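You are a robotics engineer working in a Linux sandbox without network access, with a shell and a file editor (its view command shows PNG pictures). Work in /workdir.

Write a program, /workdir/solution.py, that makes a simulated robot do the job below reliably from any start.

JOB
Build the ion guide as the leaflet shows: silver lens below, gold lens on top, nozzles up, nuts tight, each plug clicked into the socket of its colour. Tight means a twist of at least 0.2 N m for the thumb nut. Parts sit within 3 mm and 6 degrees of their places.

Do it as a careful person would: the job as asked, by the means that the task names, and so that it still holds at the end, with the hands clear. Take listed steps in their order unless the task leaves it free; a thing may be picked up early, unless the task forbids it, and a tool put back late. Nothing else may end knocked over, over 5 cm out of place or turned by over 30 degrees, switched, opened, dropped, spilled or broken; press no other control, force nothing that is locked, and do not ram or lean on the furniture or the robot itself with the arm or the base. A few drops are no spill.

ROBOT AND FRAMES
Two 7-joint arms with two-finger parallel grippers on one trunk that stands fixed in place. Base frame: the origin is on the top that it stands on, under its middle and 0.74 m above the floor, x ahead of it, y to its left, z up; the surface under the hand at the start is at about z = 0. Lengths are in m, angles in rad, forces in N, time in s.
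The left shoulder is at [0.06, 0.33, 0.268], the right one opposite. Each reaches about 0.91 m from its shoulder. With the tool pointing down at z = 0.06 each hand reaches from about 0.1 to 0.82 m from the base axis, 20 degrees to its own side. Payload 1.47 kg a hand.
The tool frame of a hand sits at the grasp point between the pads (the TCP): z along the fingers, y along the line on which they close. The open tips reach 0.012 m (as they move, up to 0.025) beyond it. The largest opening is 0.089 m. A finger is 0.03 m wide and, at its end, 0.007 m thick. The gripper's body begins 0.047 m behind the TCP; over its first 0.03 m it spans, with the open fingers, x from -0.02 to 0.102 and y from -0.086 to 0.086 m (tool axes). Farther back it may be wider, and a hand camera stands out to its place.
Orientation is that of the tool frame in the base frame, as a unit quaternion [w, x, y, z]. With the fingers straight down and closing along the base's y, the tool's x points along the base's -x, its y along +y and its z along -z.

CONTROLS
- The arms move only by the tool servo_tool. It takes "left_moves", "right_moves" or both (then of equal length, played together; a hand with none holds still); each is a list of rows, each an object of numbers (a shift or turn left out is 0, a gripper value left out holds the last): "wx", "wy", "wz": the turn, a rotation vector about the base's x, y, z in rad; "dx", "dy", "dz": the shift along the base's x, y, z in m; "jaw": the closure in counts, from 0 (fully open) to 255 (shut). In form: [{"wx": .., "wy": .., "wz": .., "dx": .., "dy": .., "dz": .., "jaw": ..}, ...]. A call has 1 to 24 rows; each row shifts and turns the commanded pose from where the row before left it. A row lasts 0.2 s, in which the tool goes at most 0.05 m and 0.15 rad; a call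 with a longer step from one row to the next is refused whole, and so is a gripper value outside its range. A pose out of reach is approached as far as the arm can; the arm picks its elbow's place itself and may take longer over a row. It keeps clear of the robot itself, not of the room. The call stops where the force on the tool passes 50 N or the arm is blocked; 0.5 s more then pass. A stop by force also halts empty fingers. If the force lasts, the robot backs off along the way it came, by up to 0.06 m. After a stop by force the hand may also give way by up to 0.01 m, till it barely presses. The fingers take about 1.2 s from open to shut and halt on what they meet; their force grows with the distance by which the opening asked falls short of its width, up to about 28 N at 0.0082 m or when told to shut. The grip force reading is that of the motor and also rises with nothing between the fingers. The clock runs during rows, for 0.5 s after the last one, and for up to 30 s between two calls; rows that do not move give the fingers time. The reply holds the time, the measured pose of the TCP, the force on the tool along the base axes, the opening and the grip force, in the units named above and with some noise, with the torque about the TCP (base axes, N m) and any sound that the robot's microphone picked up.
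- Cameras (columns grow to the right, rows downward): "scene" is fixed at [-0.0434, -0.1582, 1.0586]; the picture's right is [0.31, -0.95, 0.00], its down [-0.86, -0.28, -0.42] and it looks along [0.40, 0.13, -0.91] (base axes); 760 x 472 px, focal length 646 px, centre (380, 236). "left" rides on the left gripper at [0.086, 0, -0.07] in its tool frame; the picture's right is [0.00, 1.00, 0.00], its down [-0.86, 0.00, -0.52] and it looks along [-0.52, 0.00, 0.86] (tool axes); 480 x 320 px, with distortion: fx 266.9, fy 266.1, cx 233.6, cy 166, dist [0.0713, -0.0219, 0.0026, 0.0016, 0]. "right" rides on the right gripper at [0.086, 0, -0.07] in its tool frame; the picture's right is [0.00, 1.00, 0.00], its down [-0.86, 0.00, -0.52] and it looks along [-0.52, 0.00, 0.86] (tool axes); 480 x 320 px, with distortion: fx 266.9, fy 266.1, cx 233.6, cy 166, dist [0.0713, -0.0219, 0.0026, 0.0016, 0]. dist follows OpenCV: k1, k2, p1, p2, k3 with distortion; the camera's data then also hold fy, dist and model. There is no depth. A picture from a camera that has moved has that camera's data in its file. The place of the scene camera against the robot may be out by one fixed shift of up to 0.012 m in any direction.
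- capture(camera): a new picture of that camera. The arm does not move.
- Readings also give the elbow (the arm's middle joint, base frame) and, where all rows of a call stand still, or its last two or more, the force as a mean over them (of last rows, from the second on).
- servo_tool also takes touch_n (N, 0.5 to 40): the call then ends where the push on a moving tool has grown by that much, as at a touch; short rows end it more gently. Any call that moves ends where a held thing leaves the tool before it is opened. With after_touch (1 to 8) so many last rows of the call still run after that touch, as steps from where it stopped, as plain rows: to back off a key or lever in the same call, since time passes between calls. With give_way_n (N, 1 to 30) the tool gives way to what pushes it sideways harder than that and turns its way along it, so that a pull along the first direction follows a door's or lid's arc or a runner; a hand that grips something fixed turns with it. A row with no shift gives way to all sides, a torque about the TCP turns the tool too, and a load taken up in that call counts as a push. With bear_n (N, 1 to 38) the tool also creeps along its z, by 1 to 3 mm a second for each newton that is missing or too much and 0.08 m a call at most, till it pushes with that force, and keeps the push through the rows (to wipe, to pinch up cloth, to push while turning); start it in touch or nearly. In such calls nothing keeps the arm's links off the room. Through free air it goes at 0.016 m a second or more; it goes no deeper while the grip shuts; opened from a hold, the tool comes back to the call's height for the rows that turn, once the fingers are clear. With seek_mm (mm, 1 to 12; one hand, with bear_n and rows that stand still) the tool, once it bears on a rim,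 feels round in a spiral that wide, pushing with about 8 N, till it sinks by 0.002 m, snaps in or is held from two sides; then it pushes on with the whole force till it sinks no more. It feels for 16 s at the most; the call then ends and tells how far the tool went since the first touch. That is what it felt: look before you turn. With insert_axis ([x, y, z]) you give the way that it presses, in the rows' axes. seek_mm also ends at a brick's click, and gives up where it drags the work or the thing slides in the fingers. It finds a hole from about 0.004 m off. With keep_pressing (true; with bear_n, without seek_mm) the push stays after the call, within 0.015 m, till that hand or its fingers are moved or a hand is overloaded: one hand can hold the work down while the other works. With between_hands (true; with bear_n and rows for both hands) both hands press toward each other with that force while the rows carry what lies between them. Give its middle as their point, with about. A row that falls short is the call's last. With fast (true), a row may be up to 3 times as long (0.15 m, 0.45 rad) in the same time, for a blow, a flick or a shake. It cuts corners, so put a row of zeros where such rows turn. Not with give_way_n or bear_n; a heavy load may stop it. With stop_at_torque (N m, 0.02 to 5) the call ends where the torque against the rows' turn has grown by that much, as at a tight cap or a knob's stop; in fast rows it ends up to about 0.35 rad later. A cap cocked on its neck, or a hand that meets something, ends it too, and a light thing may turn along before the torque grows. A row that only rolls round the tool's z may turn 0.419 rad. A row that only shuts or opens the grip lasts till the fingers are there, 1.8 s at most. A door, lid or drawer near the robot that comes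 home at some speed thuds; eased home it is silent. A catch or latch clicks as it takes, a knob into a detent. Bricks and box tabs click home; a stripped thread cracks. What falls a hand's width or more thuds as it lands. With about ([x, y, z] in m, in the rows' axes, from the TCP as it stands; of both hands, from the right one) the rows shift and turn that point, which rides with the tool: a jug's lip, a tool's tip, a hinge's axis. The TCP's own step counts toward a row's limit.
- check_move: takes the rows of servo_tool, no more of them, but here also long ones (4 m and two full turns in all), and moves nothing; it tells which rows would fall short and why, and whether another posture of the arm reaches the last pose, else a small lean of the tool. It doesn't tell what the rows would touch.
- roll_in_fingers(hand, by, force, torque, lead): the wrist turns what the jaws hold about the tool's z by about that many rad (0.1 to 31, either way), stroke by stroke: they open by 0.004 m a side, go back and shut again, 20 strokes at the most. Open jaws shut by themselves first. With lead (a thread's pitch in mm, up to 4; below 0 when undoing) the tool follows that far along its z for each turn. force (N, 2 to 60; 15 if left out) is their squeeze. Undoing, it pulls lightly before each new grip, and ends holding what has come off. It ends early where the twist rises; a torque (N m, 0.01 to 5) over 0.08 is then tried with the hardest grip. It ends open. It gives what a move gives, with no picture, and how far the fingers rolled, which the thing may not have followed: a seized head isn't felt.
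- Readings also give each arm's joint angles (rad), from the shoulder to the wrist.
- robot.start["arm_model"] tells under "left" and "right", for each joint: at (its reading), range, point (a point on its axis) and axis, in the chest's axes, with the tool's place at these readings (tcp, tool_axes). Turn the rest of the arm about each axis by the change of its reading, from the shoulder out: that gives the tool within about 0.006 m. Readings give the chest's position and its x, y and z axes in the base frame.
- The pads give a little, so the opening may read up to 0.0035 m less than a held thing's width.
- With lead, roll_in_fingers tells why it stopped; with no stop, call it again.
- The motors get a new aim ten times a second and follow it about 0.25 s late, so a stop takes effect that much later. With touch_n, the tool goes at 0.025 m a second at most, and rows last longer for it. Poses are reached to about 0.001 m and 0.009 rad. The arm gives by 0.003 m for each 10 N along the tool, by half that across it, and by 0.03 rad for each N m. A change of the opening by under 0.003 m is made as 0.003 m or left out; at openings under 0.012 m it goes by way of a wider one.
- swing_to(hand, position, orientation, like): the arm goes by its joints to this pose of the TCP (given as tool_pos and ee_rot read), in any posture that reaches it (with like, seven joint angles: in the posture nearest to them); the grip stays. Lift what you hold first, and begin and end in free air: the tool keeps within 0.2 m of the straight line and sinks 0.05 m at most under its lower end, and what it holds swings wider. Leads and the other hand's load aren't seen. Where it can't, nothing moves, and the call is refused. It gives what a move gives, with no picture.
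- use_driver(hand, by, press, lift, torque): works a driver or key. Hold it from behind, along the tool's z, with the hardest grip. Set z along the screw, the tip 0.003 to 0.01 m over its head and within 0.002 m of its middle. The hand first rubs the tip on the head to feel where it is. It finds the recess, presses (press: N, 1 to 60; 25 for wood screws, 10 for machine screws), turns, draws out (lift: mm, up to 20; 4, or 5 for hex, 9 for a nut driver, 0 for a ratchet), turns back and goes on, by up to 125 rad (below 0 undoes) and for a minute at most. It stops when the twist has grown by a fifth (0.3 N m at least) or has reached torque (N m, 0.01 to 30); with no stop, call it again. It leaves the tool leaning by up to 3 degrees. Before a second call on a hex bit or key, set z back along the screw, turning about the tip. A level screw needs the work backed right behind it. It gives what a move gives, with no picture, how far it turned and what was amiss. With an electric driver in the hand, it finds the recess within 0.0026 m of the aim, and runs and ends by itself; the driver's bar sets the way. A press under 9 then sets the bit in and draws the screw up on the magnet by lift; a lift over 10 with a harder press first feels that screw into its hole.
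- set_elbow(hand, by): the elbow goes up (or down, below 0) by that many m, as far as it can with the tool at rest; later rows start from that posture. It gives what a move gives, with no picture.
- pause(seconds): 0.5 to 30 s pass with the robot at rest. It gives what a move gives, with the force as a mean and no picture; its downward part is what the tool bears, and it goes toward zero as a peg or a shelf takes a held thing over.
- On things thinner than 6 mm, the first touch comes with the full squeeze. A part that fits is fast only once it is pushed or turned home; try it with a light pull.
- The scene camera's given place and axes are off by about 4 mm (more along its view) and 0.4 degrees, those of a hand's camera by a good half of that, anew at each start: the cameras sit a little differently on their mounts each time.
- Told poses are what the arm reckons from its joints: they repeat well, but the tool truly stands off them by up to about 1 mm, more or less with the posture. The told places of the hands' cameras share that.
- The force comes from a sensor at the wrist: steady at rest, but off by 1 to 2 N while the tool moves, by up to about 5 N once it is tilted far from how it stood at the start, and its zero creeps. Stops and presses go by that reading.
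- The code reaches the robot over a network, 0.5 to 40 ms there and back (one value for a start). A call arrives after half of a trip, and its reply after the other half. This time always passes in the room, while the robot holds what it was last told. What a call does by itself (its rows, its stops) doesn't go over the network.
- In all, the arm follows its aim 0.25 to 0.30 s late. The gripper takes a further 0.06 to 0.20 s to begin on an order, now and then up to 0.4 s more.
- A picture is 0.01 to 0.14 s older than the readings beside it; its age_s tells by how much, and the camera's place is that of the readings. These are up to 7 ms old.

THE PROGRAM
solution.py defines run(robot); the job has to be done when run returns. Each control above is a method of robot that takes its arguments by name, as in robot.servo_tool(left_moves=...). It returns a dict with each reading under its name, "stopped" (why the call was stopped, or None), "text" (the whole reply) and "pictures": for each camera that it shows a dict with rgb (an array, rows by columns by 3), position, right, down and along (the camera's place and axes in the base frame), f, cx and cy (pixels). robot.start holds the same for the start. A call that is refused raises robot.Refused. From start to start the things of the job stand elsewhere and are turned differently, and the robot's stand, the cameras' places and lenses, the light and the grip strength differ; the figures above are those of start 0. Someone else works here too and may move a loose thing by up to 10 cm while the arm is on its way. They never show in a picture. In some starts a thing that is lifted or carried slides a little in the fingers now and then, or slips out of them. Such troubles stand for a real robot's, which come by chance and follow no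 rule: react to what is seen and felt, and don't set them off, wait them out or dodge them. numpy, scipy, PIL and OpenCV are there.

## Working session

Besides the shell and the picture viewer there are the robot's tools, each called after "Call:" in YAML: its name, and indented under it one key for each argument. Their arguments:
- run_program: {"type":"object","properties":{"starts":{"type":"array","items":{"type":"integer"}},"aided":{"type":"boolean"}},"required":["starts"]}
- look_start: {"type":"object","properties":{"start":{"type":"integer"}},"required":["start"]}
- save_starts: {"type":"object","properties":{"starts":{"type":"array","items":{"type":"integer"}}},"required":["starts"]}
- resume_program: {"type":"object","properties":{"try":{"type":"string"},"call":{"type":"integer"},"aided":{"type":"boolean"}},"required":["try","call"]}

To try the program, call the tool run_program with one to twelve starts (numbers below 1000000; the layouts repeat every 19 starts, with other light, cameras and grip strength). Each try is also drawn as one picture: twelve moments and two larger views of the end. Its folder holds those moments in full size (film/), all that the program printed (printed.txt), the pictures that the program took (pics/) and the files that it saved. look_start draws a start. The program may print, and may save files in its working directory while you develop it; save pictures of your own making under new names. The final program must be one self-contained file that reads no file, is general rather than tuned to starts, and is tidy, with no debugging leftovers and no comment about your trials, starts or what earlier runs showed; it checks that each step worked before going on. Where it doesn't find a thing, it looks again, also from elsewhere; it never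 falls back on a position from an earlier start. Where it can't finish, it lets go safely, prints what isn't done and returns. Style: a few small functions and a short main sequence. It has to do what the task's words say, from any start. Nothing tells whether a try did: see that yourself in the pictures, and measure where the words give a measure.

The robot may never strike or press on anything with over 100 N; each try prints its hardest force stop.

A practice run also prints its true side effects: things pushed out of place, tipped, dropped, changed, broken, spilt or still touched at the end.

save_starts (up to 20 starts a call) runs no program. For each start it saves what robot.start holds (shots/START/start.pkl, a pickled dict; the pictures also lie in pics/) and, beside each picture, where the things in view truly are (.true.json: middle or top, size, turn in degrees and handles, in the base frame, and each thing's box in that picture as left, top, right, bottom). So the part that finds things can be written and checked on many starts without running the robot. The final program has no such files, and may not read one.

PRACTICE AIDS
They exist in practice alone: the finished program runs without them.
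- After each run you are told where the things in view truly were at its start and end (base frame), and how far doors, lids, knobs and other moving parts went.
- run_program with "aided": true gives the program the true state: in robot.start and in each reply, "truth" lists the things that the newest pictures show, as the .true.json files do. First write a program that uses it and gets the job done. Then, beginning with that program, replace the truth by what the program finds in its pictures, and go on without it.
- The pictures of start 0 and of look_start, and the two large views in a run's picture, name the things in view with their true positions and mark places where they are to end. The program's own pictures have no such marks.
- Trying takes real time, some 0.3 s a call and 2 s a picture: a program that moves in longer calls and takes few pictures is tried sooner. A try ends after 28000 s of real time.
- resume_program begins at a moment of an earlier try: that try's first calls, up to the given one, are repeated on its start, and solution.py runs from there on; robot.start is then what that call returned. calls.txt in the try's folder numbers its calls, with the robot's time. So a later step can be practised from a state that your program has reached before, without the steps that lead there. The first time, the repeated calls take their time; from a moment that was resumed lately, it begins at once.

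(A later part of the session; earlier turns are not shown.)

Call:
run_program:
  starts: [19,20,21,22,23,24,25,26,27,28]
  aided: true

```text
start 19: the program ran to its end; ended at 41 s after 39 calls; force stops 0; side effects: none; picture: runs/011_start19/film.png
truly, at the start (base frame, m): guide flange middle [0.32, 0.009, 0.089], turned 99.0 degrees; entrance lens middle [0.345, 0.221, 0.021], turned -97.0 degrees; exit lens middle [0.424, 0.211, 0.021], turned -97.0 degrees; rod yoke middle [0.178, 0.043, 0.005], turned -91.0 degrees; rod yoke middle [0.182, -0.19, 0.005], turned -122.0 degrees; lens spacer middle [0.14, 0.394, 0.006], turned 72.0 degrees; lens spacer middle [0.242, 0.39, 0.006], turned 128.0 degrees; lens spacer middle [0.042, 0.202, 0.006], turned -164.0 degrees; lens spacer middle [0.135, 0.21, 0.006], turned 52.0 degrees; pole rod middle [0.38, -0.113, 0.057], turned -84.0 degrees; pole rod middle [0.385, -0.159, 0.057], turned -84.0 degrees; pole rod middle [0.39, -0.204, 0.057], turned -84.0 degrees; pole rod middle [0.395, -0.25, 0.057], turned -84.0 degrees; thumb nut middle [0.375, -0.337, 0.01], turned -83.0 degrees; thumb nut middle [0.334, -0.458, 0.01], turned -26.0 degrees; red shorting plug middle [0.316, -0.391, 0.007], turned 26.0 degrees
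truly, at the end (base frame, m): guide flange middle [0.32, 0.009, 0.089], turned 99.0 degrees; entrance lens middle [0.345, 0.221, 0.021], turned -97.0 degrees; exit lens middle [0.424, 0.211, 0.021], turned -97.0 degrees; rod yoke middle [0.178, 0.043, 0.005], turned -91.0 degrees; rod yoke middle [0.182, -0.19, 0.005], turned -122.0 degrees; lens spacer middle [0.14, 0.394, 0.006], turned 72.0 degrees; lens spacer middle [0.242, 0.39, 0.006], turned 128.0 degrees; lens spacer middle [0.042, 0.202, 0.006], turned -164.0 degrees; lens spacer middle [0.135, 0.21, 0.006], turned 52.0 degrees; pole rod middle [0.38, -0.113, 0.057], turned -84.0 degrees; pole rod middle [0.385, -0.159, 0.057], turned -84.0 degrees; pole rod middle [0.39, -0.204, 0.057], turned -84.0 degrees; pole rod middle [0.395, -0.25, 0.057], turned -84.0 degrees; thumb nut middle [0.375, -0.337, 0.01], turned -83.0 degrees; thumb nut middle [0.334, -0.458, 0.01], turned -26.0 degrees; red shorting plug middle [0.316, -0.391, 0.007], turned 26.0 degrees

start 20: the program ran to its end; ended at 41 s after 39 calls; force stops 0; side effects: none; picture: runs/011_start20/film.png
truly, at the start (base frame, m): guide flange middle [0.283, -0.01, 0.089], turned -96.0 degrees; entrance lens middle [0.33, 0.185, 0.021], turned -90.0 degrees; exit lens middle [0.41, 0.185, 0.021], turned -90.0 degrees; rod yoke middle [0.2, 0.292, 0.005], turned 176.0 degrees; rod yoke middle [0.127, -0.215, 0.005], turned -9.0 degrees; lens spacer middle [0.252, 0.213, 0.006], turned 104.0 degrees; lens spacer middle [0.123, -0.027, 0.006], turned -173.0 degrees; lens spacer middle [0.385, 0.006, 0.006], turned 53.0 degrees; pole rod middle [0.433, -0.142, 0.057], turned -102.0 degrees; pole rod middle [0.423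, -0.187, 0.057], turned -102.0 degrees; pole rod middle [0.413, -0.232, 0.057], turned -102.0 degrees; pole rod middle [0.403, -0.277, 0.057], turned -102.0 degrees; thumb nut middle [0.445, -0.393, 0.01], turned 66.0 degrees; thumb nut middle [0.25, -0.172, 0.01], turned -115.0 degrees; blue shorting plug middle [0.229, -0.258, 0.007], turned -33.0 degrees; plug stand middle [0.295, -0.315, 0.007], turned -90.0 degrees
truly, at the end (base frame, m): guide flange middle [0.283, -0.01, 0.089], turned -96.0 degrees; entrance lens middle [0.33, 0.185, 0.021], turned -90.0 degrees; exit lens middle [0.41, 0.185, 0.021], turned -90.0 degrees; rod yoke middle [0.2, 0.292, 0.005], turned 176.0 degrees; rod yoke middle [0.127, -0.215, 0.005], turned -9.0 degrees; lens spacer middle [0.252, 0.213, 0.006], turned 104.0 degrees; lens spacer middle [0.123, -0.027, 0.006], turned -173.0 degrees; lens spacer middle [0.184, 0.447, 0.006], turned 77.0 degrees; lens spacer middle [0.385, 0.006, 0.006], turned 53.0 degrees; pole rod middle [0.433, -0.142, 0.057], turned -102.0 degrees; pole rod middle [0.423, -0.187, 0.057], turned -102.0 degrees; pole rod middle [0.413, -0.232, 0.057], turned -102.0 degrees; pole rod middle [0.403, -0.277, 0.057], turned -102.0 degrees; thumb nut middle [0.445, -0.393, 0.01], turned 66.0 degrees; thumb nut middle [0.25, -0.172, 0.01], turned -115.0 degrees; red shorting plug middle [0.188, -0.424, 0.007], turned -98.0 degrees

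start 21: the program ran to its end; ended at 43 s after 39 calls; force stops 0; side effects: none; picture: runs/011_start21/film.png
truly, at the start (base frame, m): guide flange middle [0.278, 0.085, 0.089], turned -93.0 degrees; entrance lens middle [0.292, 0.268, 0.021], turned -80.0 degrees; exit lens middle [0.371, 0.281, 0.021], turned -80.0 degrees; rod yoke middle [0.045, 0.172, 0.005], turned 93.0 degrees; rod yoke middle [0.281, -0.064, 0.005], turned -178.0 degrees; lens spacer middle [0.168, 0.093, 0.006], turned 75.0 degrees; lens spacer middle [0.454, 0.425, 0.006], turned -126.0 degrees; lens spacer middle [0.279, 0.427, 0.006], turned -41.0 degrees; lens spacer middle [0.32, 0.538, 0.006], turned -138.0 degrees; pole rod middle [0.397, -0.039, 0.057], turned -93.0 degrees; pole rod middle [0.395, -0.085, 0.057], turned -93.0 degrees; pole rod middle [0.392, -0.131, 0.057], turned -93.0 degrees; pole rod middle [0.39, -0.177, 0.057], turned -93.0 degrees; thumb nut middle [0.055, -0.101, 0.01], turned -173.0 degrees; thumb nut middle [0.319, -0.306, 0.01], turned 28.0 degrees; red shorting plug middle [0.234, -0.236, 0.007], turned 49.0 degrees
truly, at the end (base frame, m): guide flange middle [0.278, 0.085, 0.089], turned -93.0 degrees; entrance lens middle [0.292, 0.268, 0.021], turned -80.0 degrees; exit lens middle [0.371, 0.281, 0.021], turned -80.0 degrees; rod yoke middle [0.045, 0.172, 0.005], turned 93.0 degrees; rod yoke middle [0.281, -0.064, 0.005], turned -178.0 degrees; lens spacer middle [0.168, 0.093, 0.006], turned 75.0 degrees; lens spacer middle [0.454, 0.425, 0.006], turned -126.0 degrees; lens spacer middle [0.279, 0.427, 0.006], turned -41.0 degrees; lens spacer middle [0.32, 0.538, 0.006], turned -138.0 degrees; pole rod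 middle [0.397, -0.039, 0.057], turned -93.0 degrees; pole rod middle [0.395, -0.085, 0.057], turned -93.0 degrees; pole rod middle [0.392, -0.131, 0.057], turned -93.0 degrees; pole rod middle [0.39, -0.177, 0.057], turned -93.0 degrees; thumb nut middle [0.055, -0.101, 0.01], turned -173.0 degrees; thumb nut middle [0.319, -0.306, 0.01], turned 28.0 degrees; red shorting plug middle [0.234, -0.236, 0.007], turned 49.0 degrees

start 22: the program ran to its end; ended at 45 s after 39 calls; force stops 0; side effects: none; picture: runs/011_start22/film.png
truly, at the start (base frame, m): guide flange middle [0.306, 0.029, 0.089], turned -87.0 degrees; entrance lens middle [0.328, 0.204, 0.021], turned -87.0 degrees; exit lens middle [0.408, 0.208, 0.021], turned -87.0 degrees; rod yoke middle [0.529, 0.273, 0.005], turned 12.0 degrees; rod yoke middle [0.094, -0.066, 0.005], turned -84.0 degrees; lens spacer middle [0.237, 0.354, 0.006], turned 67.0 degrees; lens spacer middle [0.21, 0.151, 0.006], turned 170.0 degrees; lens spacer middle [0.204, 0.249, 0.006], turned -14.0 degrees; pole rod middle [0.407, -0.174, 0.057], turned -104.0 degrees; pole rod middle [0.396, -0.219, 0.057], turned -104.0 degrees; pole rod middle [0.384, -0.264, 0.057], turned -104.0 degrees; pole rod middle [0.373, -0.308, 0.057], turned -104.0 degrees; thumb nut middle [0.335, -0.092, 0.01], turned -124.0 degrees; thumb nut middle [0.304, -0.408, 0.01], turned -66.0 degrees; red shorting plug middle [0.204, -0.051, 0.007], turned 119.0 degrees; blue shorting plug middle [0.188, -0.268, 0.007], turned -156.0 degrees
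truly, at the end (base frame, m): guide flange middle [0.306, 0.029, 0.089], turned -87.0 degrees; entrance lens middle [0.328, 0.204, 0.021], turned -87.0 degrees; exit lens middle [0.408, 0.208, 0.021], turned -87.0 degrees; rod yoke middle [0.529, 0.273, 0.005], turned 12.0 degrees; rod yoke middle [0.094, -0.066, 0.005], turned -84.0 degrees; lens spacer middle [0.079, 0.221, 0.006], turned -81.0 degrees; lens spacer middle [0.237, 0.354, 0.006], turned 67.0 degrees; lens spacer middle [0.21, 0.151, 0.006], turned 170.0 degrees; lens spacer middle [0.204, 0.249, 0.006], turned -14.0 degrees; pole rod middle [0.407, -0.174, 0.057], turned -104.0 degrees; pole rod middle [0.396, -0.219, 0.057], turned -104.0 degrees; pole rod middle [0.384, -0.264, 0.057], turned -104.0 degrees; pole rod middle [0.373, -0.308, 0.057], turned -104.0 degrees; thumb nut middle [0.335, -0.092, 0.01], turned -124.0 degrees; thumb nut middle [0.304, -0.408, 0.01], turned -66.0 degrees; red shorting plug middle [0.204, -0.051, 0.007], turned 119.0 degrees

start 23: the program ran to its end; ended at 42 s after 39 calls; force stops 0; side effects: none; picture: runs/011_start23/film.png
truly, at the start (base frame, m): guide flange middle [0.318, -0.112, 0.089], turned -107.0 degrees; entrance lens middle [0.345, 0.128, 0.021], turned -104.0 degrees; exit lens middle [0.422, 0.108, 0.021], turned -104.0 degrees; rod yoke middle [0.115, -0.087, 0.005], turned -174.0 degrees; lens spacer middle [0.21, 0.151, 0.006], turned -45.0 degrees; lens spacer middle [0.263, 0.144, 0.006], turned 72.0 degrees; lens spacer middle [0.116, 0.027, 0.006], turned 131.0 degrees; lens spacer middle [0.258, 0.3, 0.006], turned 165.0 degrees; pole rod middle [0.403, -0.306, 0.057], turned -102.0 degrees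; pole rod middle [0.393, -0.351, 0.057], turned -102.0 degrees; pole rod middle [0.384, -0.396, 0.057], turned -102.0 degrees; pole rod middle [0.374, -0.441, 0.057], turned -102.0 degrees; red shorting plug middle [0.244, -0.315, 0.007], turned -25.0 degrees; blue shorting plug middle [0.506, -0.405, 0.007], turned 161.0 degrees; rod stand middle [0.388, -0.374, 0.012], turned -102.0 degrees; plug stand middle [0.295, -0.415, 0.007], turned -90.0 degrees
truly, at the end (base frame, m): guide flange middle [0.318, -0.112, 0.089], turned -107.0 degrees; entrance lens middle [0.345, 0.128, 0.021], turned -104.0 degrees; exit lens middle [0.422, 0.108, 0.021], turned -104.0 degrees; rod yoke middle [0.115, -0.087, 0.005], turned -174.0 degrees; rod yoke middle [0.037, -0.447, 0.005], turned -25.0 degrees; lens spacer middle [0.21, 0.151, 0.006], turned -45.0 degrees; lens spacer middle [0.263, 0.144, 0.006], turned 72.0 degrees; lens spacer middle [0.116, 0.027, 0.006], turned 131.0 degrees; lens spacer middle [0.258, 0.3, 0.006], turned 165.0 degrees; pole rod middle [0.403, -0.306, 0.057], turned -102.0 degrees; pole rod middle [0.393, -0.351, 0.057], turned -102.0 degrees; pole rod middle [0.384, -0.396, 0.057], turned -102.0 degrees; pole rod middle [0.374, -0.441, 0.057], turned -102.0 degrees; thumb nut middle [0.239, -0.409, 0.01], turned -32.0 degrees; thumb nut middle [0.003, -0.255, 0.01], turned -98.0 degrees; red shorting plug middle [0.244, -0.315, 0.007], turned -25.0 degrees

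start 24: the program ran to its end; ended at 41 s after 39 calls; force stops 0; side effects: none; picture: runs/011_start24/film.png
truly, at the start (base frame, m): guide flange middle [0.341, -0.126, 0.089], turned 78.0 degrees; entrance lens middle [0.249, 0.14, 0.021], turned -96.0 degrees; exit lens middle [0.328, 0.131, 0.021], turned -96.0 degrees; rod yoke middle [0.026, 0.127, 0.005], turned 108.0 degrees; rod yoke middle [0.121, -0.085, 0.005], turned 59.0 degrees; lens spacer middle [0.24, 0.005, 0.006], turned 99.0 degrees; lens spacer middle [0.408, 0.196, 0.006], turned 22.0 degrees; pole rod middle [0.375, -0.247, 0.057], turned -91.0 degrees; pole rod middle [0.374, -0.293, 0.057], turned -91.0 degrees; pole rod middle [0.373, -0.339, 0.057], turned -91.0 degrees; pole rod middle [0.372, -0.385, 0.057], turned -91.0 degrees; thumb nut middle [0.388, -0.545, 0.01], turned -74.0 degrees; thumb nut middle [0.074, -0.237, 0.01], turned 87.0 degrees; red shorting plug middle [0.344, -0.447, 0.007], turned -84.0 degrees; blue shorting plug middle [0.412, -0.455, 0.007], turned -51.0 degrees; ion guide leaflet middle [0.563, -0.152, 0.133], turned -91.0 degrees
truly, at the end (base frame, m): guide flange middle [0.341, -0.126, 0.089], turned 78.0 degrees; entrance lens middle [0.249, 0.14, 0.021], turned -96.0 degrees; exit lens middle [0.328, 0.131, 0.021], turned -96.0 degrees; rod yoke middle [0.026, 0.127, 0.005], turned 108.0 degrees; rod yoke middle [0.121, -0.085, 0.005], turned 59.0 degrees; lens spacer middle [0.216, 0.238, 0.006], turned -171.0 degrees; lens spacer middle [0.24, 0.005, 0.006], turned 99.0 degrees; lens spacer middle [0.408, 0.196, 0.006], turned 22.0 degrees; lens spacer middle [0.117, 0.262, 0.006], turned -150.0 degrees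; pole rod middle [0.375, -0.247, 0.057], turned -91.0 degrees; pole rod middle [0.374, -0.293, 0.057], turned -91.0 degrees; pole rod middle [0.373, -0.339, 0.057], turned -91.0 degrees; pole rod middle [0.372, -0.385, 0.057], turned -91.0 degrees; thumb nut middle [0.388, -0.545, 0.01], turned -74.0 degrees; thumb nut middle [0.074, -0.237, 0.01], turned 87.0 degrees; red shorting plug middle [0.344, -0.447, 0.007], turned -84.0 degrees

start 25: the program ran to its end; ended at 40 s after 39 calls; force stops 0; side effects: none; picture: runs/011_start25/film.png
truly, at the start (base frame, m): guide flange middle [0.258, 0.083, 0.089], turned 146.0 degrees; entrance lens middle [0.345, 0.282, 0.021], turned -89.0 degrees; exit lens middle [0.425, 0.283, 0.021], turned -89.0 degrees; rod yoke middle [0.073, 0.121, 0.005], turned -74.0 degrees; rod yoke middle [0.132, -0.136, 0.005], turned 113.0 degrees; lens spacer middle [-0.003, 0.205, 0.006], turned 68.0 degrees; lens spacer middle [0.302, 0.507, 0.006], turned 54.0 degrees; lens spacer middle [0.225, 0.457, 0.006], turned -52.0 degrees; pole rod middle [0.383, -0.068, 0.057], turned -77.0 degrees; pole rod middle [0.393, -0.113, 0.057], turned -77.0 degrees; pole rod middle [0.404, -0.158, 0.057], turned -77.0 degrees; pole rod middle [0.414, -0.202, 0.057], turned -77.0 degrees; thumb nut middle [0.479, -0.167, 0.01], turned -119.0 degrees; thumb nut middle [0.366, -0.358, 0.01], turned -94.0 degrees; red shorting plug middle [0.173, -0.293, 0.007], turned -14.0 degrees; blue shorting plug middle [0.464, -0.309, 0.007], turned 137.0 degrees
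truly, at the end (base frame, m): guide flange middle [0.258, 0.083, 0.089], turned 146.0 degrees; entrance lens middle [0.345, 0.282, 0.021], turned -89.0 degrees; exit lens middle [0.425, 0.283, 0.021], turned -89.0 degrees; rod yoke middle [0.073, 0.121, 0.005], turned -74.0 degrees; rod yoke middle [0.132, -0.136, 0.005], turned 113.0 degrees; lens spacer middle [-0.003, 0.205, 0.006], turned 68.0 degrees; lens spacer middle [0.302, 0.507, 0.006], turned 54.0 degrees; lens spacer middle [0.225, 0.457, 0.006], turned -52.0 degrees; lens spacer middle [0.131, 0.245, 0.006], turned 162.0 degrees; pole rod middle [0.383, -0.068, 0.057], turned -77.0 degrees; pole rod middle [0.393, -0.113, 0.057], turned -77.0 degrees; pole rod middle [0.404, -0.158, 0.057], turned -77.0 degrees; pole rod middle [0.414, -0.202, 0.057], turned -77.0 degrees; thumb nut middle [0.479, -0.167, 0.01], turned -119.0 degrees; thumb nut middle [0.366, -0.358, 0.01], turned -94.0 degrees; red shorting plug middle [0.173, -0.293, 0.007], turned -14.0 degrees

start 26: the program ran to its end; ended at 41 s after 39 calls; force stops 0; side effects: none; picture: runs/011_start26/film.png
truly, at the start (base frame, m): guide flange middle [0.274, 0.094, 0.089], turned 94.0 degrees; entrance lens middle [0.331, 0.292, 0.021], turned -87.0 degrees; exit lens middle [0.411, 0.296, 0.021], turned -87.0 degrees; rod yoke middle [0.276, 0.515, 0.005], turned -59.0 degrees; rod yoke middle [0.271, -0.039, 0.005], turned 158.0 degrees; lens spacer middle [0.375, 0.404, 0.006], turned 92.0 degrees; lens spacer middle [0.169, 0.228, 0.006], turned 119.0 degrees; lens spacer middle [0.206, 0.328, 0.006], turned 15.0 degrees; pole rod middle [0.396, -0.059, 0.057], turned -97.0 degrees; pole rod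 middle [0.39, -0.105, 0.057], turned -97.0 degrees; pole rod middle [0.385, -0.151, 0.057], turned -97.0 degrees; pole rod middle [0.379, -0.196, 0.057], turned -97.0 degrees; thumb nut middle [0.4, -0.28, 0.01], turned 40.0 degrees; red shorting plug middle [0.09, 0.098, 0.007], turned -109.0 degrees; blue shorting plug middle [0.201, -0.16, 0.007], turned -68.0 degrees; ion guide leaflet middle [0.582, 0.017, 0.133], turned -89.0 degrees
truly, at the end (base frame, m): guide flange middle [0.274, 0.094, 0.089], turned 94.0 degrees; entrance lens middle [0.331, 0.292, 0.021], turned -87.0 degrees; exit lens middle [0.411, 0.296, 0.021], turned -87.0 degrees; rod yoke middle [0.276, 0.515, 0.005], turned -59.0 degrees; rod yoke middle [0.271, -0.039, 0.005], turned 158.0 degrees; lens spacer middle [0.375, 0.404, 0.006], turned 92.0 degrees; lens spacer middle [0.169, 0.228, 0.006], turned 119.0 degrees; lens spacer middle [0.206, 0.328, 0.006], turned 15.0 degrees; lens spacer middle [0.162, 0.388, 0.006], turned -64.0 degrees; pole rod middle [0.396, -0.059, 0.057], turned -97.0 degrees; pole rod middle [0.39, -0.105, 0.057], turned -97.0 degrees; pole rod middle [0.385, -0.151, 0.057], turned -97.0 degrees; pole rod middle [0.379, -0.196, 0.057], turned -97.0 degrees; thumb nut middle [0.4, -0.28, 0.01], turned 40.0 degrees; thumb nut middle [0.288, -0.363, 0.01], turned -151.0 degrees; red shorting plug middle [0.09, 0.098, 0.007], turned -109.0 degrees

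start 27: the program ran to its end; ended at 42 s after 39 calls; force stops 0; side effects: none; picture: runs/011_start27/film.png
truly, at the start (base frame, m): guide flange middle [0.338, 0.071, 0.089], turned -14.0 degrees; entrance lens middle [0.325, 0.272, 0.021], turned -109.0 degrees; exit lens middle [0.401, 0.247, 0.021], turned -109.0 degrees; rod yoke middle [0.095, 0.142, 0.005], turned -177.0 degrees; rod yoke middle [0.099, -0.036, 0.005], turned 82.0 degrees; lens spacer middle [0.177, 0.318, 0.006], turned -96.0 degrees; lens spacer middle [0.209, 0.109, 0.006], turned -100.0 degrees; lens spacer middle [0.28, 0.452, 0.006], turned 132.0 degrees; lens spacer middle [0.226, 0.373, 0.006], turned -83.0 degrees; pole rod middle [0.362, -0.08, 0.057], turned -75.0 degrees; pole rod middle [0.375, -0.125, 0.057], turned -75.0 degrees; pole rod middle [0.387, -0.169, 0.057], turned -75.0 degrees; pole rod middle [0.399, -0.213, 0.057], turned -75.0 degrees; thumb nut middle [0.262, -0.089, 0.01], turned 179.0 degrees; red shorting plug middle [0.184, -0.019, 0.007], turned 119.0 degrees; blue shorting plug middle [0.223, 0.033, 0.007], turned 35.0 degrees
truly, at the end (base frame, m): guide flange middle [0.338, 0.071, 0.089], turned -14.0 degrees; entrance lens middle [0.325, 0.272, 0.021], turned -109.0 degrees; exit lens middle [0.401, 0.247, 0.021], turned -109.0 degrees; rod yoke middle [0.095, 0.142, 0.005], turned -177.0 degrees; rod yoke middle [0.099, -0.036, 0.005], turned 82.0 degrees; lens spacer middle [0.177, 0.318, 0.006], turned -96.0 degrees; lens spacer middle [0.209, 0.109, 0.006], turned -100.0 degrees; lens spacer middle [0.28, 0.452, 0.006], turned 132.0 degrees; lens spacer middle [0.226, 0.373, 0.006], turned -83.0 degrees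; pole rod middle [0.362, -0.08, 0.057], turned -75.0 degrees; pole rod middle [0.375, -0.125, 0.057], turned -75.0 degrees; pole rod middle [0.387, -0.169, 0.057], turned -75.0 degrees; pole rod middle [0.399, -0.213, 0.057], turned -75.0 degrees; thumb nut middle [0.262, -0.089, 0.01], turned 179.0 degrees; thumb nut middle [0.208, -0.382, 0.01], turned -110.0 degrees; red shorting plug middle [0.184, -0.019, 0.007], turned 119.0 degrees

start 28: the program ran to its end; ended at 39 s after 39 calls; force stops 0; side effects: none; picture: runs/011_start28/film.png
truly, at the start (base frame, m): guide flange middle [0.289, 0.014, 0.089], turned -86.0 degrees; entrance lens middle [0.33, 0.185, 0.021], turned -90.0 degrees; exit lens middle [0.41, 0.185, 0.021], turned -90.0 degrees; rod yoke middle [0.427, -0.049, 0.005], turned 73.0 degrees; rod yoke middle [0.127, -0.448, 0.005], turned -76.0 degrees; lens spacer middle [0.111, 0.098, 0.006], turned -80.0 degrees; lens spacer middle [0.163, 0.185, 0.006], turned 97.0 degrees; lens spacer middle [0.484, 0.314, 0.006], turned 150.0 degrees; lens spacer middle [0.234, 0.189, 0.006], turned -95.0 degrees; pole rod middle [0.365, -0.197, 0.057], turned -89.0 degrees; pole rod middle [0.366, -0.243, 0.057], turned -89.0 degrees; pole rod middle [0.366, -0.289, 0.057], turned -89.0 degrees; pole rod middle [0.367, -0.335, 0.057], turned -89.0 degrees; thumb nut middle [0.429, -0.169, 0.01], turned 161.0 degrees; thumb nut middle [0.145, -0.119, 0.01], turned 163.0 degrees; red shorting plug middle [0.56, -0.269, 0.007], turned 112.0 degrees
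truly, at the end (base frame, m): guide flange middle [0.289, 0.014, 0.089], turned -86.0 degrees; entrance lens middle [0.33, 0.185, 0.021], turned -90.0 degrees; exit lens middle [0.41, 0.185, 0.021], turned -90.0 degrees; rod yoke middle [0.427, -0.049, 0.005], turned 73.0 degrees; rod yoke middle [0.127, -0.448, 0.005], turned -76.0 degrees; lens spacer middle [0.111, 0.098, 0.006], turned -80.0 degrees; lens spacer middle [0.163, 0.185, 0.006], turned 97.0 degrees; lens spacer middle [0.484, 0.314, 0.006], turned 150.0 degrees; lens spacer middle [0.234, 0.189, 0.006], turned -95.0 degrees; pole rod middle [0.365, -0.197, 0.057], turned -89.0 degrees; pole rod middle [0.366, -0.243, 0.057], turned -89.0 degrees; pole rod middle [0.366, -0.289, 0.057], turned -89.0 degrees; pole rod middle [0.367, -0.335, 0.057], turned -89.0 degrees; thumb nut middle [0.429, -0.169, 0.01], turned 161.0 degrees; thumb nut middle [0.145, -0.119, 0.01], turned 163.0 degrees; red shorting plug middle [0.56, -0.269, 0.007], turned 112.0 degrees
```

Call:
run_program:
  starts: [29,30,31,32,33,34,35,36,37]
  aided: true

```text
start 29: the program ran to its end; ended at 42 s after 39 calls; force stops 0; side effects: none; picture: runs/012_start29/film.png
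truly, at the start (base frame, m): guide flange middle [0.301, -0.092, 0.089], turned -92.0 degrees; entrance lens middle [0.286, 0.081, 0.021], turned -87.0 degrees; exit lens middle [0.366, 0.085, 0.021], turned -87.0 degrees; rod yoke middle [0.17, 0.287, 0.005], turned 67.0 degrees; rod yoke middle [0.215, -0.242, 0.005], turned 83.0 degrees; lens spacer middle [0.321, 0.281, 0.006], turned -120.0 degrees; lens spacer middle [0.376, 0.22, 0.006], turned -101.0 degrees; lens spacer middle [0.148, -0.206, 0.006], turned -118.0 degrees; pole rod middle [0.404, -0.252, 0.057], turned -92.0 degrees; pole rod middle [0.403, -0.298, 0.057], turned -92.0 degrees; pole rod middle [0.401, -0.344, 0.057], turned -92.0 degrees; pole rod middle [0.4, -0.39, 0.057], turned -92.0 degrees; thumb nut middle [0.474, -0.373, 0.01], turned 150.0 degrees; thumb nut middle [0.369, -0.479, 0.01], turned -121.0 degrees; red shorting plug middle [0.293, -0.232, 0.007], turned 100.0 degrees; blue shorting plug middle [0.446, -0.165, 0.007], turned 32.0 degrees
truly, at the end (base frame, m): guide flange middle [0.301, -0.092, 0.089], turned -92.0 degrees; entrance lens middle [0.286, 0.081, 0.021], turned -87.0 degrees; exit lens middle [0.366, 0.085, 0.021], turned -87.0 degrees; rod yoke middle [0.17, 0.287, 0.005], turned 67.0 degrees; rod yoke middle [0.215, -0.242, 0.005], turned 83.0 degrees; lens spacer middle [0.321, 0.281, 0.006], turned -120.0 degrees; lens spacer middle [0.133, 0.032, 0.006], turned -2.0 degrees; lens spacer middle [0.376, 0.22, 0.006], turned -101.0 degrees; lens spacer middle [0.148, -0.206, 0.006], turned -118.0 degrees; pole rod middle [0.404, -0.252, 0.057], turned -92.0 degrees; pole rod middle [0.403, -0.298, 0.057], turned -92.0 degrees; pole rod middle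 [0.401, -0.344, 0.057], turned -92.0 degrees; pole rod middle [0.4, -0.39, 0.057], turned -92.0 degrees; thumb nut middle [0.474, -0.373, 0.01], turned 150.0 degrees; thumb nut middle [0.369, -0.479, 0.01], turned -121.0 degrees; red shorting plug middle [0.293, -0.232, 0.007], turned 100.0 degrees

start 30: the program ran to its end; ended at 42 s after 39 calls; force stops 0; side effects: none; picture: runs/012_start30/film.png
truly, at the start (base frame, m): guide flange middle [0.243, 0.049, 0.089], turned -6.0 degrees; entrance lens middle [0.334, 0.252, 0.021], turned -111.0 degrees; exit lens middle [0.409, 0.224, 0.021], turned -111.0 degrees; rod yoke middle [0.095, 0.194, 0.005], turned -82.0 degrees; rod yoke middle [0.103, -0.156, 0.005], turned -98.0 degrees; lens spacer middle [0.351, 0.363, 0.006], turned 77.0 degrees; lens spacer middle [0.239, 0.287, 0.006], turned -51.0 degrees; lens spacer middle [0.464, 0.432, 0.006], turned 108.0 degrees; lens spacer middle [0.221, 0.378, 0.006], turned -174.0 degrees; pole rod middle [0.403, -0.025, 0.057], turned -98.0 degrees; pole rod middle [0.397, -0.071, 0.057], turned -98.0 degrees; pole rod middle [0.39, -0.116, 0.057], turned -98.0 degrees; pole rod middle [0.383, -0.162, 0.057], turned -98.0 degrees; thumb nut middle [0.095, -0.001, 0.01], turned 168.0 degrees; thumb nut middle [0.271, -0.373, 0.01], turned 20.0 degrees; red shorting plug middle [0.51, -0.19, 0.007], turned -153.0 degrees
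truly, at the end (base frame, m): guide flange middle [0.243, 0.049, 0.089], turned -6.0 degrees; entrance lens middle [0.334, 0.252, 0.021], turned -111.0 degrees; exit lens middle [0.409, 0.224, 0.021], turned -111.0 degrees; rod yoke middle [0.095, 0.194, 0.005], turned -82.0 degrees; rod yoke middle [0.103, -0.156, 0.005], turned -98.0 degrees; lens spacer middle [0.351, 0.363, 0.006], turned 77.0 degrees; lens spacer middle [0.239, 0.287, 0.006], turned -51.0 degrees; lens spacer middle [0.464, 0.432, 0.006], turned 108.0 degrees; lens spacer middle [0.221, 0.378, 0.006], turned -174.0 degrees; pole rod middle [0.403, -0.025, 0.057], turned -98.0 degrees; pole rod middle [0.397, -0.071, 0.057], turned -98.0 degrees; pole rod middle [0.39, -0.116, 0.057], turned -98.0 degrees; pole rod middle [0.383, -0.162, 0.057], turned -98.0 degrees; thumb nut middle [0.095, -0.001, 0.01], turned 168.0 degrees; thumb nut middle [0.271, -0.373, 0.01], turned 20.0 degrees; red shorting plug middle [0.51, -0.19, 0.007], turned -153.0 degrees

start 31: the program ran to its end; ended at 40 s after 39 calls; force stops 0; side effects: none; picture: runs/012_start31/film.png
truly, at the start (base frame, m): guide flange middle [0.306, -0.089, 0.089], turned -175.0 degrees; entrance lens middle [0.278, 0.102, 0.021], turned -85.0 degrees; exit lens middle [0.358, 0.108, 0.021], turned -85.0 degrees; rod yoke middle [0.148, -0.048, 0.005], turned 178.0 degrees; rod yoke middle [0.225, -0.274, 0.005], turned -118.0 degrees; lens spacer middle [0.172, 0.089, 0.006], turned 67.0 degrees; lens spacer middle [0.266, 0.298, 0.006], turned 90.0 degrees; lens spacer middle [0.507, 0.189, 0.006], turned 165.0 degrees; pole rod middle [0.402, -0.22, 0.057], turned -73.0 degrees; pole rod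 middle [0.415, -0.264, 0.057], turned -73.0 degrees; pole rod middle [0.428, -0.308, 0.057], turned -73.0 degrees; pole rod middle [0.442, -0.352, 0.057], turned -73.0 degrees; thumb nut middle [0.191, -0.157, 0.01], turned 144.0 degrees; thumb nut middle [0.442, -0.465, 0.01], turned 179.0 degrees; red shorting plug middle [0.341, -0.297, 0.007], turned 38.0 degrees; blue shorting plug middle [0.171, 0.015, 0.007], turned -146.0 degrees
truly, at the end (base frame, m): guide flange middle [0.306, -0.089, 0.089], turned -175.0 degrees; entrance lens middle [0.278, 0.102, 0.021], turned -85.0 degrees; exit lens middle [0.358, 0.108, 0.021], turned -85.0 degrees; rod yoke middle [0.148, -0.048, 0.005], turned 178.0 degrees; rod yoke middle [0.225, -0.274, 0.005], turned -118.0 degrees; lens spacer middle [0.172, 0.089, 0.006], turned 67.0 degrees; lens spacer middle [0.266, 0.298, 0.006], turned 90.0 degrees; lens spacer middle [0.507, 0.189, 0.006], turned 165.0 degrees; pole rod middle [0.402, -0.22, 0.057], turned -73.0 degrees; pole rod middle [0.415, -0.264, 0.057], turned -73.0 degrees; pole rod middle [0.428, -0.308, 0.057], turned -73.0 degrees; pole rod middle [0.442, -0.352, 0.057], turned -73.0 degrees; thumb nut middle [0.191, -0.157, 0.01], turned 144.0 degrees; thumb nut middle [0.442, -0.465, 0.01], turned 179.0 degrees; red shorting plug middle [0.341, -0.297, 0.007], turned 38.0 degrees; blue shorting plug middle [0.171, 0.015, 0.007], turned -146.0 degrees

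start 32: the program ran to its end; ended at 42 s after 39 calls; force stops 0; side effects: none; picture: runs/012_start32/film.png
truly, at the start (base frame, m): guide flange middle [0.218, 0.094, 0.089], turned 165.0 degrees; entrance lens middle [0.331, 0.317, 0.021], turned -101.0 degrees; exit lens middle [0.409, 0.302, 0.021], turned -101.0 degrees; rod yoke middle [0.232, 0.507, 0.005], turned -119.0 degrees; rod yoke middle [0.128, -0.078, 0.005], turned 18.0 degrees; lens spacer middle [0.392, 0.529, 0.006], turned -33.0 degrees; lens spacer middle [0.419, 0.119, 0.006], turned 74.0 degrees; pole rod middle [0.398, -0.104, 0.057], turned -99.0 degrees; pole rod middle [0.391, -0.15, 0.057], turned -99.0 degrees; pole rod middle [0.384, -0.195, 0.057], turned -99.0 degrees; pole rod middle [0.378, -0.241, 0.057], turned -99.0 degrees; thumb nut middle [0.374, 0.083, 0.01], turned 103.0 degrees; thumb nut middle [0.127, -0.191, 0.01], turned 21.0 degrees; red shorting plug middle [0.281, -0.093, 0.007], turned 159.0 degrees; blue shorting plug middle [0.242, -0.191, 0.007], turned 158.0 degrees; ion guide leaflet middle [0.59, 0.064, 0.133], turned -90.0 degrees
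truly, at the end (base frame, m): guide flange middle [0.218, 0.094, 0.089], turned 165.0 degrees; entrance lens middle [0.331, 0.317, 0.021], turned -101.0 degrees; exit lens middle [0.409, 0.302, 0.021], turned -101.0 degrees; rod yoke middle [0.232, 0.507, 0.005], turned -119.0 degrees; rod yoke middle [0.128, -0.078, 0.005], turned 18.0 degrees; lens spacer middle [0.109, 0.246, 0.006], turned 60.0 degrees; lens spacer middle [0.392, 0.529, 0.006], turned -33.0 degrees; lens spacer middle [0.419, 0.119, 0.006], turned 74.0 degrees; lens spacer middle [0.255, 0.377, 0.006], turned -166.0 degrees; pole rod middle [0.398, -0.104, 0.057], turned -99.0 degrees; pole rod middle [0.391, -0.15, 0.057], turned -99.0 degrees; pole rod middle [0.384, -0.195, 0.057], turned -99.0 degrees; pole rod middle [0.378, -0.241, 0.057], turned -99.0 degrees; thumb nut middle [0.374, 0.083, 0.01], turned 103.0 degrees; thumb nut middle [0.127, -0.191, 0.01], turned 21.0 degrees; red shorting plug middle [0.281, -0.093, 0.007], turned 159.0 degrees

start 33: the program ran to its end; ended at 42 s after 39 calls; force stops 0; side effects: none; picture: runs/012_start33/film.png
truly, at the start (base frame, m): guide flange middle [0.341, 0.133, 0.089], turned 12.0 degrees; entrance lens middle [0.27, 0.355, 0.021], turned -100.0 degrees; exit lens middle [0.349, 0.341, 0.021], turned -100.0 degrees; rod yoke middle [0.101, 0.556, 0.005], turned 109.0 degrees; rod yoke middle [0.171, 0.075, 0.005], turned -85.0 degrees; lens spacer middle [-0.001, 0.257, 0.006], turned 7.0 degrees; lens spacer middle [0.19, 0.232, 0.006], turned -36.0 degrees; pole rod middle [0.322, 0.008, 0.057], turned -80.0 degrees; pole rod middle [0.331, -0.037, 0.057], turned -80.0 degrees; pole rod middle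 [0.339, -0.082, 0.057], turned -80.0 degrees; pole rod middle [0.347, -0.127, 0.057], turned -80.0 degrees; thumb nut middle [0.385, -0.192, 0.01], turned -102.0 degrees; thumb nut middle [0.411, -0.112, 0.01], turned 160.0 degrees; red shorting plug middle [0.11, 0.014, 0.007], turned 88.0 degrees; blue shorting plug middle [0.252, 0.025, 0.007], turned -32.0 degrees; ion guide leaflet middle [0.536, 0.142, 0.133], turned -89.0 degrees
truly, at the end (base frame, m): guide flange middle [0.341, 0.133, 0.089], turned 12.0 degrees; entrance lens middle [0.27, 0.355, 0.021], turned -100.0 degrees; exit lens middle [0.349, 0.341, 0.021], turned -100.0 degrees; rod yoke middle [0.101, 0.556, 0.005], turned 109.0 degrees; rod yoke middle [0.171, 0.075, 0.005], turned -85.0 degrees; lens spacer middle [0.19, 0.232, 0.006], turned -36.0 degrees; lens spacer middle [0.091, 0.426, 0.006], turned 3.0 degrees; lens spacer middle [0.223, 0.543, 0.006], turned 42.0 degrees; pole rod middle [0.322, 0.008, 0.057], turned -80.0 degrees; pole rod middle [0.331, -0.037, 0.057], turned -80.0 degrees; pole rod middle [0.339, -0.082, 0.057], turned -80.0 degrees; pole rod middle [0.347, -0.127, 0.057], turned -80.0 degrees; thumb nut middle [0.385, -0.192, 0.01], turned -102.0 degrees; thumb nut middle [0.411, -0.112, 0.01], turned 160.0 degrees; red shorting plug middle [0.11, 0.014, 0.007], turned 88.0 degrees; blue shorting plug middle [0.252, 0.025, 0.007], turned -32.0 degrees

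start 34: the program ran to its end; ended at 41 s after 39 calls; force stops 0; side effects: none; picture: runs/012_start34/film.png
truly, at the start (base frame, m): guide flange middle [0.359, -0.111, 0.089], turned 169.0 degrees; entrance lens middle [0.335, 0.094, 0.021], turned -97.0 degrees; exit lens middle [0.415, 0.083, 0.021], turned -97.0 degrees; rod yoke middle [0.228, -0.081, 0.005], turned -89.0 degrees; rod yoke middle [0.127, -0.206, 0.005], turned -155.0 degrees; lens spacer middle [0.103, 0.055, 0.006], turned 136.0 degrees; lens spacer middle [0.175, 0.21, 0.006], turned -6.0 degrees; lens spacer middle [0.192, 0.035, 0.006], turned 104.0 degrees; pole rod middle [0.385, -0.253, 0.057], turned -68.0 degrees; pole rod middle [0.402, -0.296, 0.057], turned -68.0 degrees; pole rod middle [0.419, -0.339, 0.057], turned -68.0 degrees; pole rod middle [0.436, -0.382, 0.057], turned -68.0 degrees; thumb nut middle [0.305, -0.522, 0.01], turned -10.0 degrees; thumb nut middle [0.194, -0.416, 0.01], turned 31.0 degrees; red shorting plug middle [0.553, -0.374, 0.007], turned 11.0 degrees; blue shorting plug middle [0.203, -0.335, 0.007], turned 45.0 degrees
truly, at the end (base frame, m): guide flange middle [0.359, -0.111, 0.089], turned 169.0 degrees; entrance lens middle [0.335, 0.094, 0.021], turned -97.0 degrees; exit lens middle [0.415, 0.083, 0.021], turned -97.0 degrees; rod yoke middle [0.228, -0.081, 0.005], turned -89.0 degrees; rod yoke middle [0.127, -0.206, 0.005], turned -155.0 degrees; lens spacer middle [0.175, 0.21, 0.006], turned -6.0 degrees; lens spacer middle [0.117, 0.261, 0.006], turned 115.0 degrees; lens spacer middle [0.192, 0.035, 0.006], turned 104.0 degrees; pole rod middle [0.385, -0.253, 0.057], turned -68.0 degrees;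 pole rod middle [0.402, -0.296, 0.057], turned -68.0 degrees; pole rod middle [0.419, -0.339, 0.057], turned -68.0 degrees; pole rod middle [0.436, -0.382, 0.057], turned -68.0 degrees; thumb nut middle [0.305, -0.522, 0.01], turned -10.0 degrees; thumb nut middle [0.194, -0.416, 0.01], turned 31.0 degrees; red shorting plug middle [0.553, -0.374, 0.007], turned 11.0 degrees; blue shorting plug middle [0.203, -0.335, 0.007], turned 45.0 degrees

start 35: the program ran to its end; ended at 40 s after 39 calls; force stops 0; side effects: none; picture: runs/012_start35/film.png
truly, at the start (base frame, m): guide flange middle [0.272, -0.17, 0.089], turned 2.0 degrees; entrance lens middle [0.297, 0.043, 0.021], turned -101.0 degrees; exit lens middle [0.376, 0.028, 0.021], turned -101.0 degrees; rod yoke middle [0.171, 0.157, 0.005], turned -170.0 degrees; rod yoke middle [0.267, -0.549, 0.005], turned -125.0 degrees; lens spacer middle [0.285, 0.209, 0.006], turned 167.0 degrees; lens spacer middle [0.421, -0.154, 0.006], turned -76.0 degrees; lens spacer middle [0.077, 0.162, 0.006], turned 45.0 degrees; pole rod middle [0.417, -0.258, 0.057], turned -101.0 degrees; pole rod middle [0.408, -0.303, 0.057], turned -101.0 degrees; pole rod middle [0.399, -0.348, 0.057], turned -101.0 degrees; pole rod middle [0.39, -0.393, 0.057], turned -101.0 degrees; thumb nut middle [0.189, -0.334, 0.01], turned -39.0 degrees; thumb nut middle [0.302, -0.302, 0.01], turned 100.0 degrees; red shorting plug middle [0.17, -0.283, 0.007], turned -46.0 degrees; blue shorting plug middle [0.45, -0.11, 0.007], turned 93.0 degrees
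truly, at the end (base frame, m): guide flange middle [0.272, -0.17, 0.089], turned 2.0 degrees; entrance lens middle [0.297, 0.043, 0.021], turned -101.0 degrees; exit lens middle [0.376, 0.028, 0.021], turned -101.0 degrees; rod yoke middle [0.171, 0.157, 0.005], turned -170.0 degrees; rod yoke middle [0.267, -0.549, 0.005], turned -125.0 degrees; lens spacer middle [0.032, 0.252, 0.006], turned 47.0 degrees; lens spacer middle [0.285, 0.209, 0.006], turned 167.0 degrees; lens spacer middle [0.421, -0.154, 0.006], turned -76.0 degrees; lens spacer middle [0.077, 0.162, 0.006], turned 45.0 degrees; pole rod middle [0.417, -0.258, 0.057], turned -101.0 degrees; pole rod middle [0.408, -0.303, 0.057], turned -101.0 degrees; pole rod middle [0.399, -0.348, 0.057], turned -101.0 degrees; pole rod middle [0.39, -0.393, 0.057], turned -101.0 degrees; thumb nut middle [0.189, -0.334, 0.01], turned -39.0 degrees; thumb nut middle [0.302, -0.302, 0.01], turned 100.0 degrees; red shorting plug middle [0.17, -0.283, 0.007], turned -46.0 degrees

start 36: the program ran to its end; ended at 41 s after 39 calls; force stops 0; side effects: none; picture: runs/012_start36/film.png
truly, at the start (base frame, m): guide flange middle [0.402, -0.115, 0.089], turned 170.0 degrees; entrance lens middle [0.347, 0.088, 0.021], turned -104.0 degrees; exit lens middle [0.425, 0.069, 0.021], turned -104.0 degrees; rod yoke middle [0.361, 0.293, 0.005], turned 22.0 degrees; rod yoke middle [0.08, -0.179, 0.005], turned 114.0 degrees; lens spacer middle [0.172, 0.356, 0.006], turned -159.0 degrees; lens spacer middle [0.073, 0.223, 0.006], turned -139.0 degrees; lens spacer middle [0.243, 0.201, 0.006], turned 145.0 degrees; lens spacer middle [0.211, 0.111, 0.006], turned -159.0 degrees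; pole rod middle [0.403, -0.234, 0.057], turned -93.0 degrees; pole rod middle [0.4, -0.28, 0.057], turned -93.0 degrees; pole rod middle [0.398, -0.326, 0.057], turned -93.0 degrees; pole rod middle [0.395, -0.372, 0.057], turned -93.0 degrees; thumb nut middle [0.279, -0.313, 0.01], turned -60.0 degrees; thumb nut middle [0.205, -0.172, 0.01], turned -107.0 degrees; red shorting plug middle [0.466, -0.337, 0.007], turned -139.0 degrees
truly, at the end (base frame, m): guide flange middle [0.402, -0.115, 0.089], turned 170.0 degrees; entrance lens middle [0.347, 0.088, 0.021], turned -104.0 degrees; exit lens middle [0.425, 0.069, 0.021], turned -104.0 degrees; rod yoke middle [0.361, 0.293, 0.005], turned 22.0 degrees; rod yoke middle [0.08, -0.179, 0.005], turned 114.0 degrees; lens spacer middle [0.172, 0.356, 0.006], turned -159.0 degrees; lens spacer middle [0.073, 0.223, 0.006], turned -139.0 degrees; lens spacer middle [0.243, 0.201, 0.006], turned 145.0 degrees; lens spacer middle [0.211, 0.111, 0.006], turned -159.0 degrees; pole rod middle [0.403, -0.234, 0.057], turned -93.0 degrees; pole rod middle [0.4, -0.28, 0.057], turned -93.0 degrees; pole rod middle [0.398, -0.326, 0.057], turned -93.0 degrees; pole rod middle [0.395, -0.372, 0.057], turned -93.0 degrees; thumb nut middle [0.279, -0.313, 0.01], turned -60.0 degrees; thumb nut middle [0.205, -0.172, 0.01], turned -107.0 degrees; red shorting plug middle [0.466, -0.337, 0.007], turned -139.0 degrees

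start 37: the program ran to its end; ended at 40 s after 39 calls; force stops 0; side effects: none; picture: runs/012_start37/film.png
truly, at the start (base frame, m): guide flange middle [0.359, -0.126, 0.089], turned -18.0 degrees; entrance lens middle [0.288, 0.102, 0.021], turned -90.0 degrees; exit lens middle [0.368, 0.101, 0.021], turned -90.0 degrees; rod yoke middle [0.128, -0.033, 0.005], turned -31.0 degrees; rod yoke middle [0.197, -0.463, 0.005], turned -88.0 degrees; lens spacer middle [0.27, 0.359, 0.006], turned -87.0 degrees; lens spacer middle [0.237, 0.233, 0.006], turned -80.0 degrees; lens spacer middle [0.354, 0.208, 0.006], turned 113.0 degrees; lens spacer middle [0.228, -0.114, 0.006], turned -67.0 degrees; pole rod middle [0.408, -0.299, 0.057], turned -99.0 degrees; pole rod middle [0.401, -0.344, 0.057], turned -99.0 degrees; pole rod middle [0.394, -0.39, 0.057], turned -99.0 degrees; pole rod middle [0.388, -0.435, 0.057], turned -99.0 degrees; thumb nut middle [0.117, -0.437, 0.01], turned -61.0 degrees; thumb nut middle [0.316, -0.493, 0.01], turned 1.0 degrees; red shorting plug middle [0.198, -0.368, 0.007], turned 149.0 degrees
truly, at the end (base frame, m): guide flange middle [0.359, -0.126, 0.089], turned -18.0 degrees; entrance lens middle [0.288, 0.102, 0.021], turned -90.0 degrees; exit lens middle [0.368, 0.101, 0.021], turned -90.0 degrees; rod yoke middle [0.128, -0.033, 0.005], turned -31.0 degrees; rod yoke middle [0.197, -0.463, 0.005], turned -88.0 degrees; lens spacer middle [0.27, 0.359, 0.006], turned -87.0 degrees; lens spacer middle [0.237, 0.233, 0.006], turned -80.0 degrees; lens spacer middle [0.354, 0.208, 0.006], turned 113.0 degrees; lens spacer middle [0.228, -0.114, 0.006], turned -67.0 degrees; pole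 rod middle [0.408, -0.299, 0.057], turned -99.0 degrees; pole rod middle [0.401, -0.344, 0.057], turned -99.0 degrees; pole rod middle [0.394, -0.39, 0.057], turned -99.0 degrees; pole rod middle [0.388, -0.435, 0.057], turned -99.0 degrees; thumb nut middle [0.117, -0.437, 0.01], turned -61.0 degrees; thumb nut middle [0.316, -0.493, 0.01], turned 1.0 degrees; red shorting plug middle [0.198, -0.368, 0.007], turned 149.0 degrees
```

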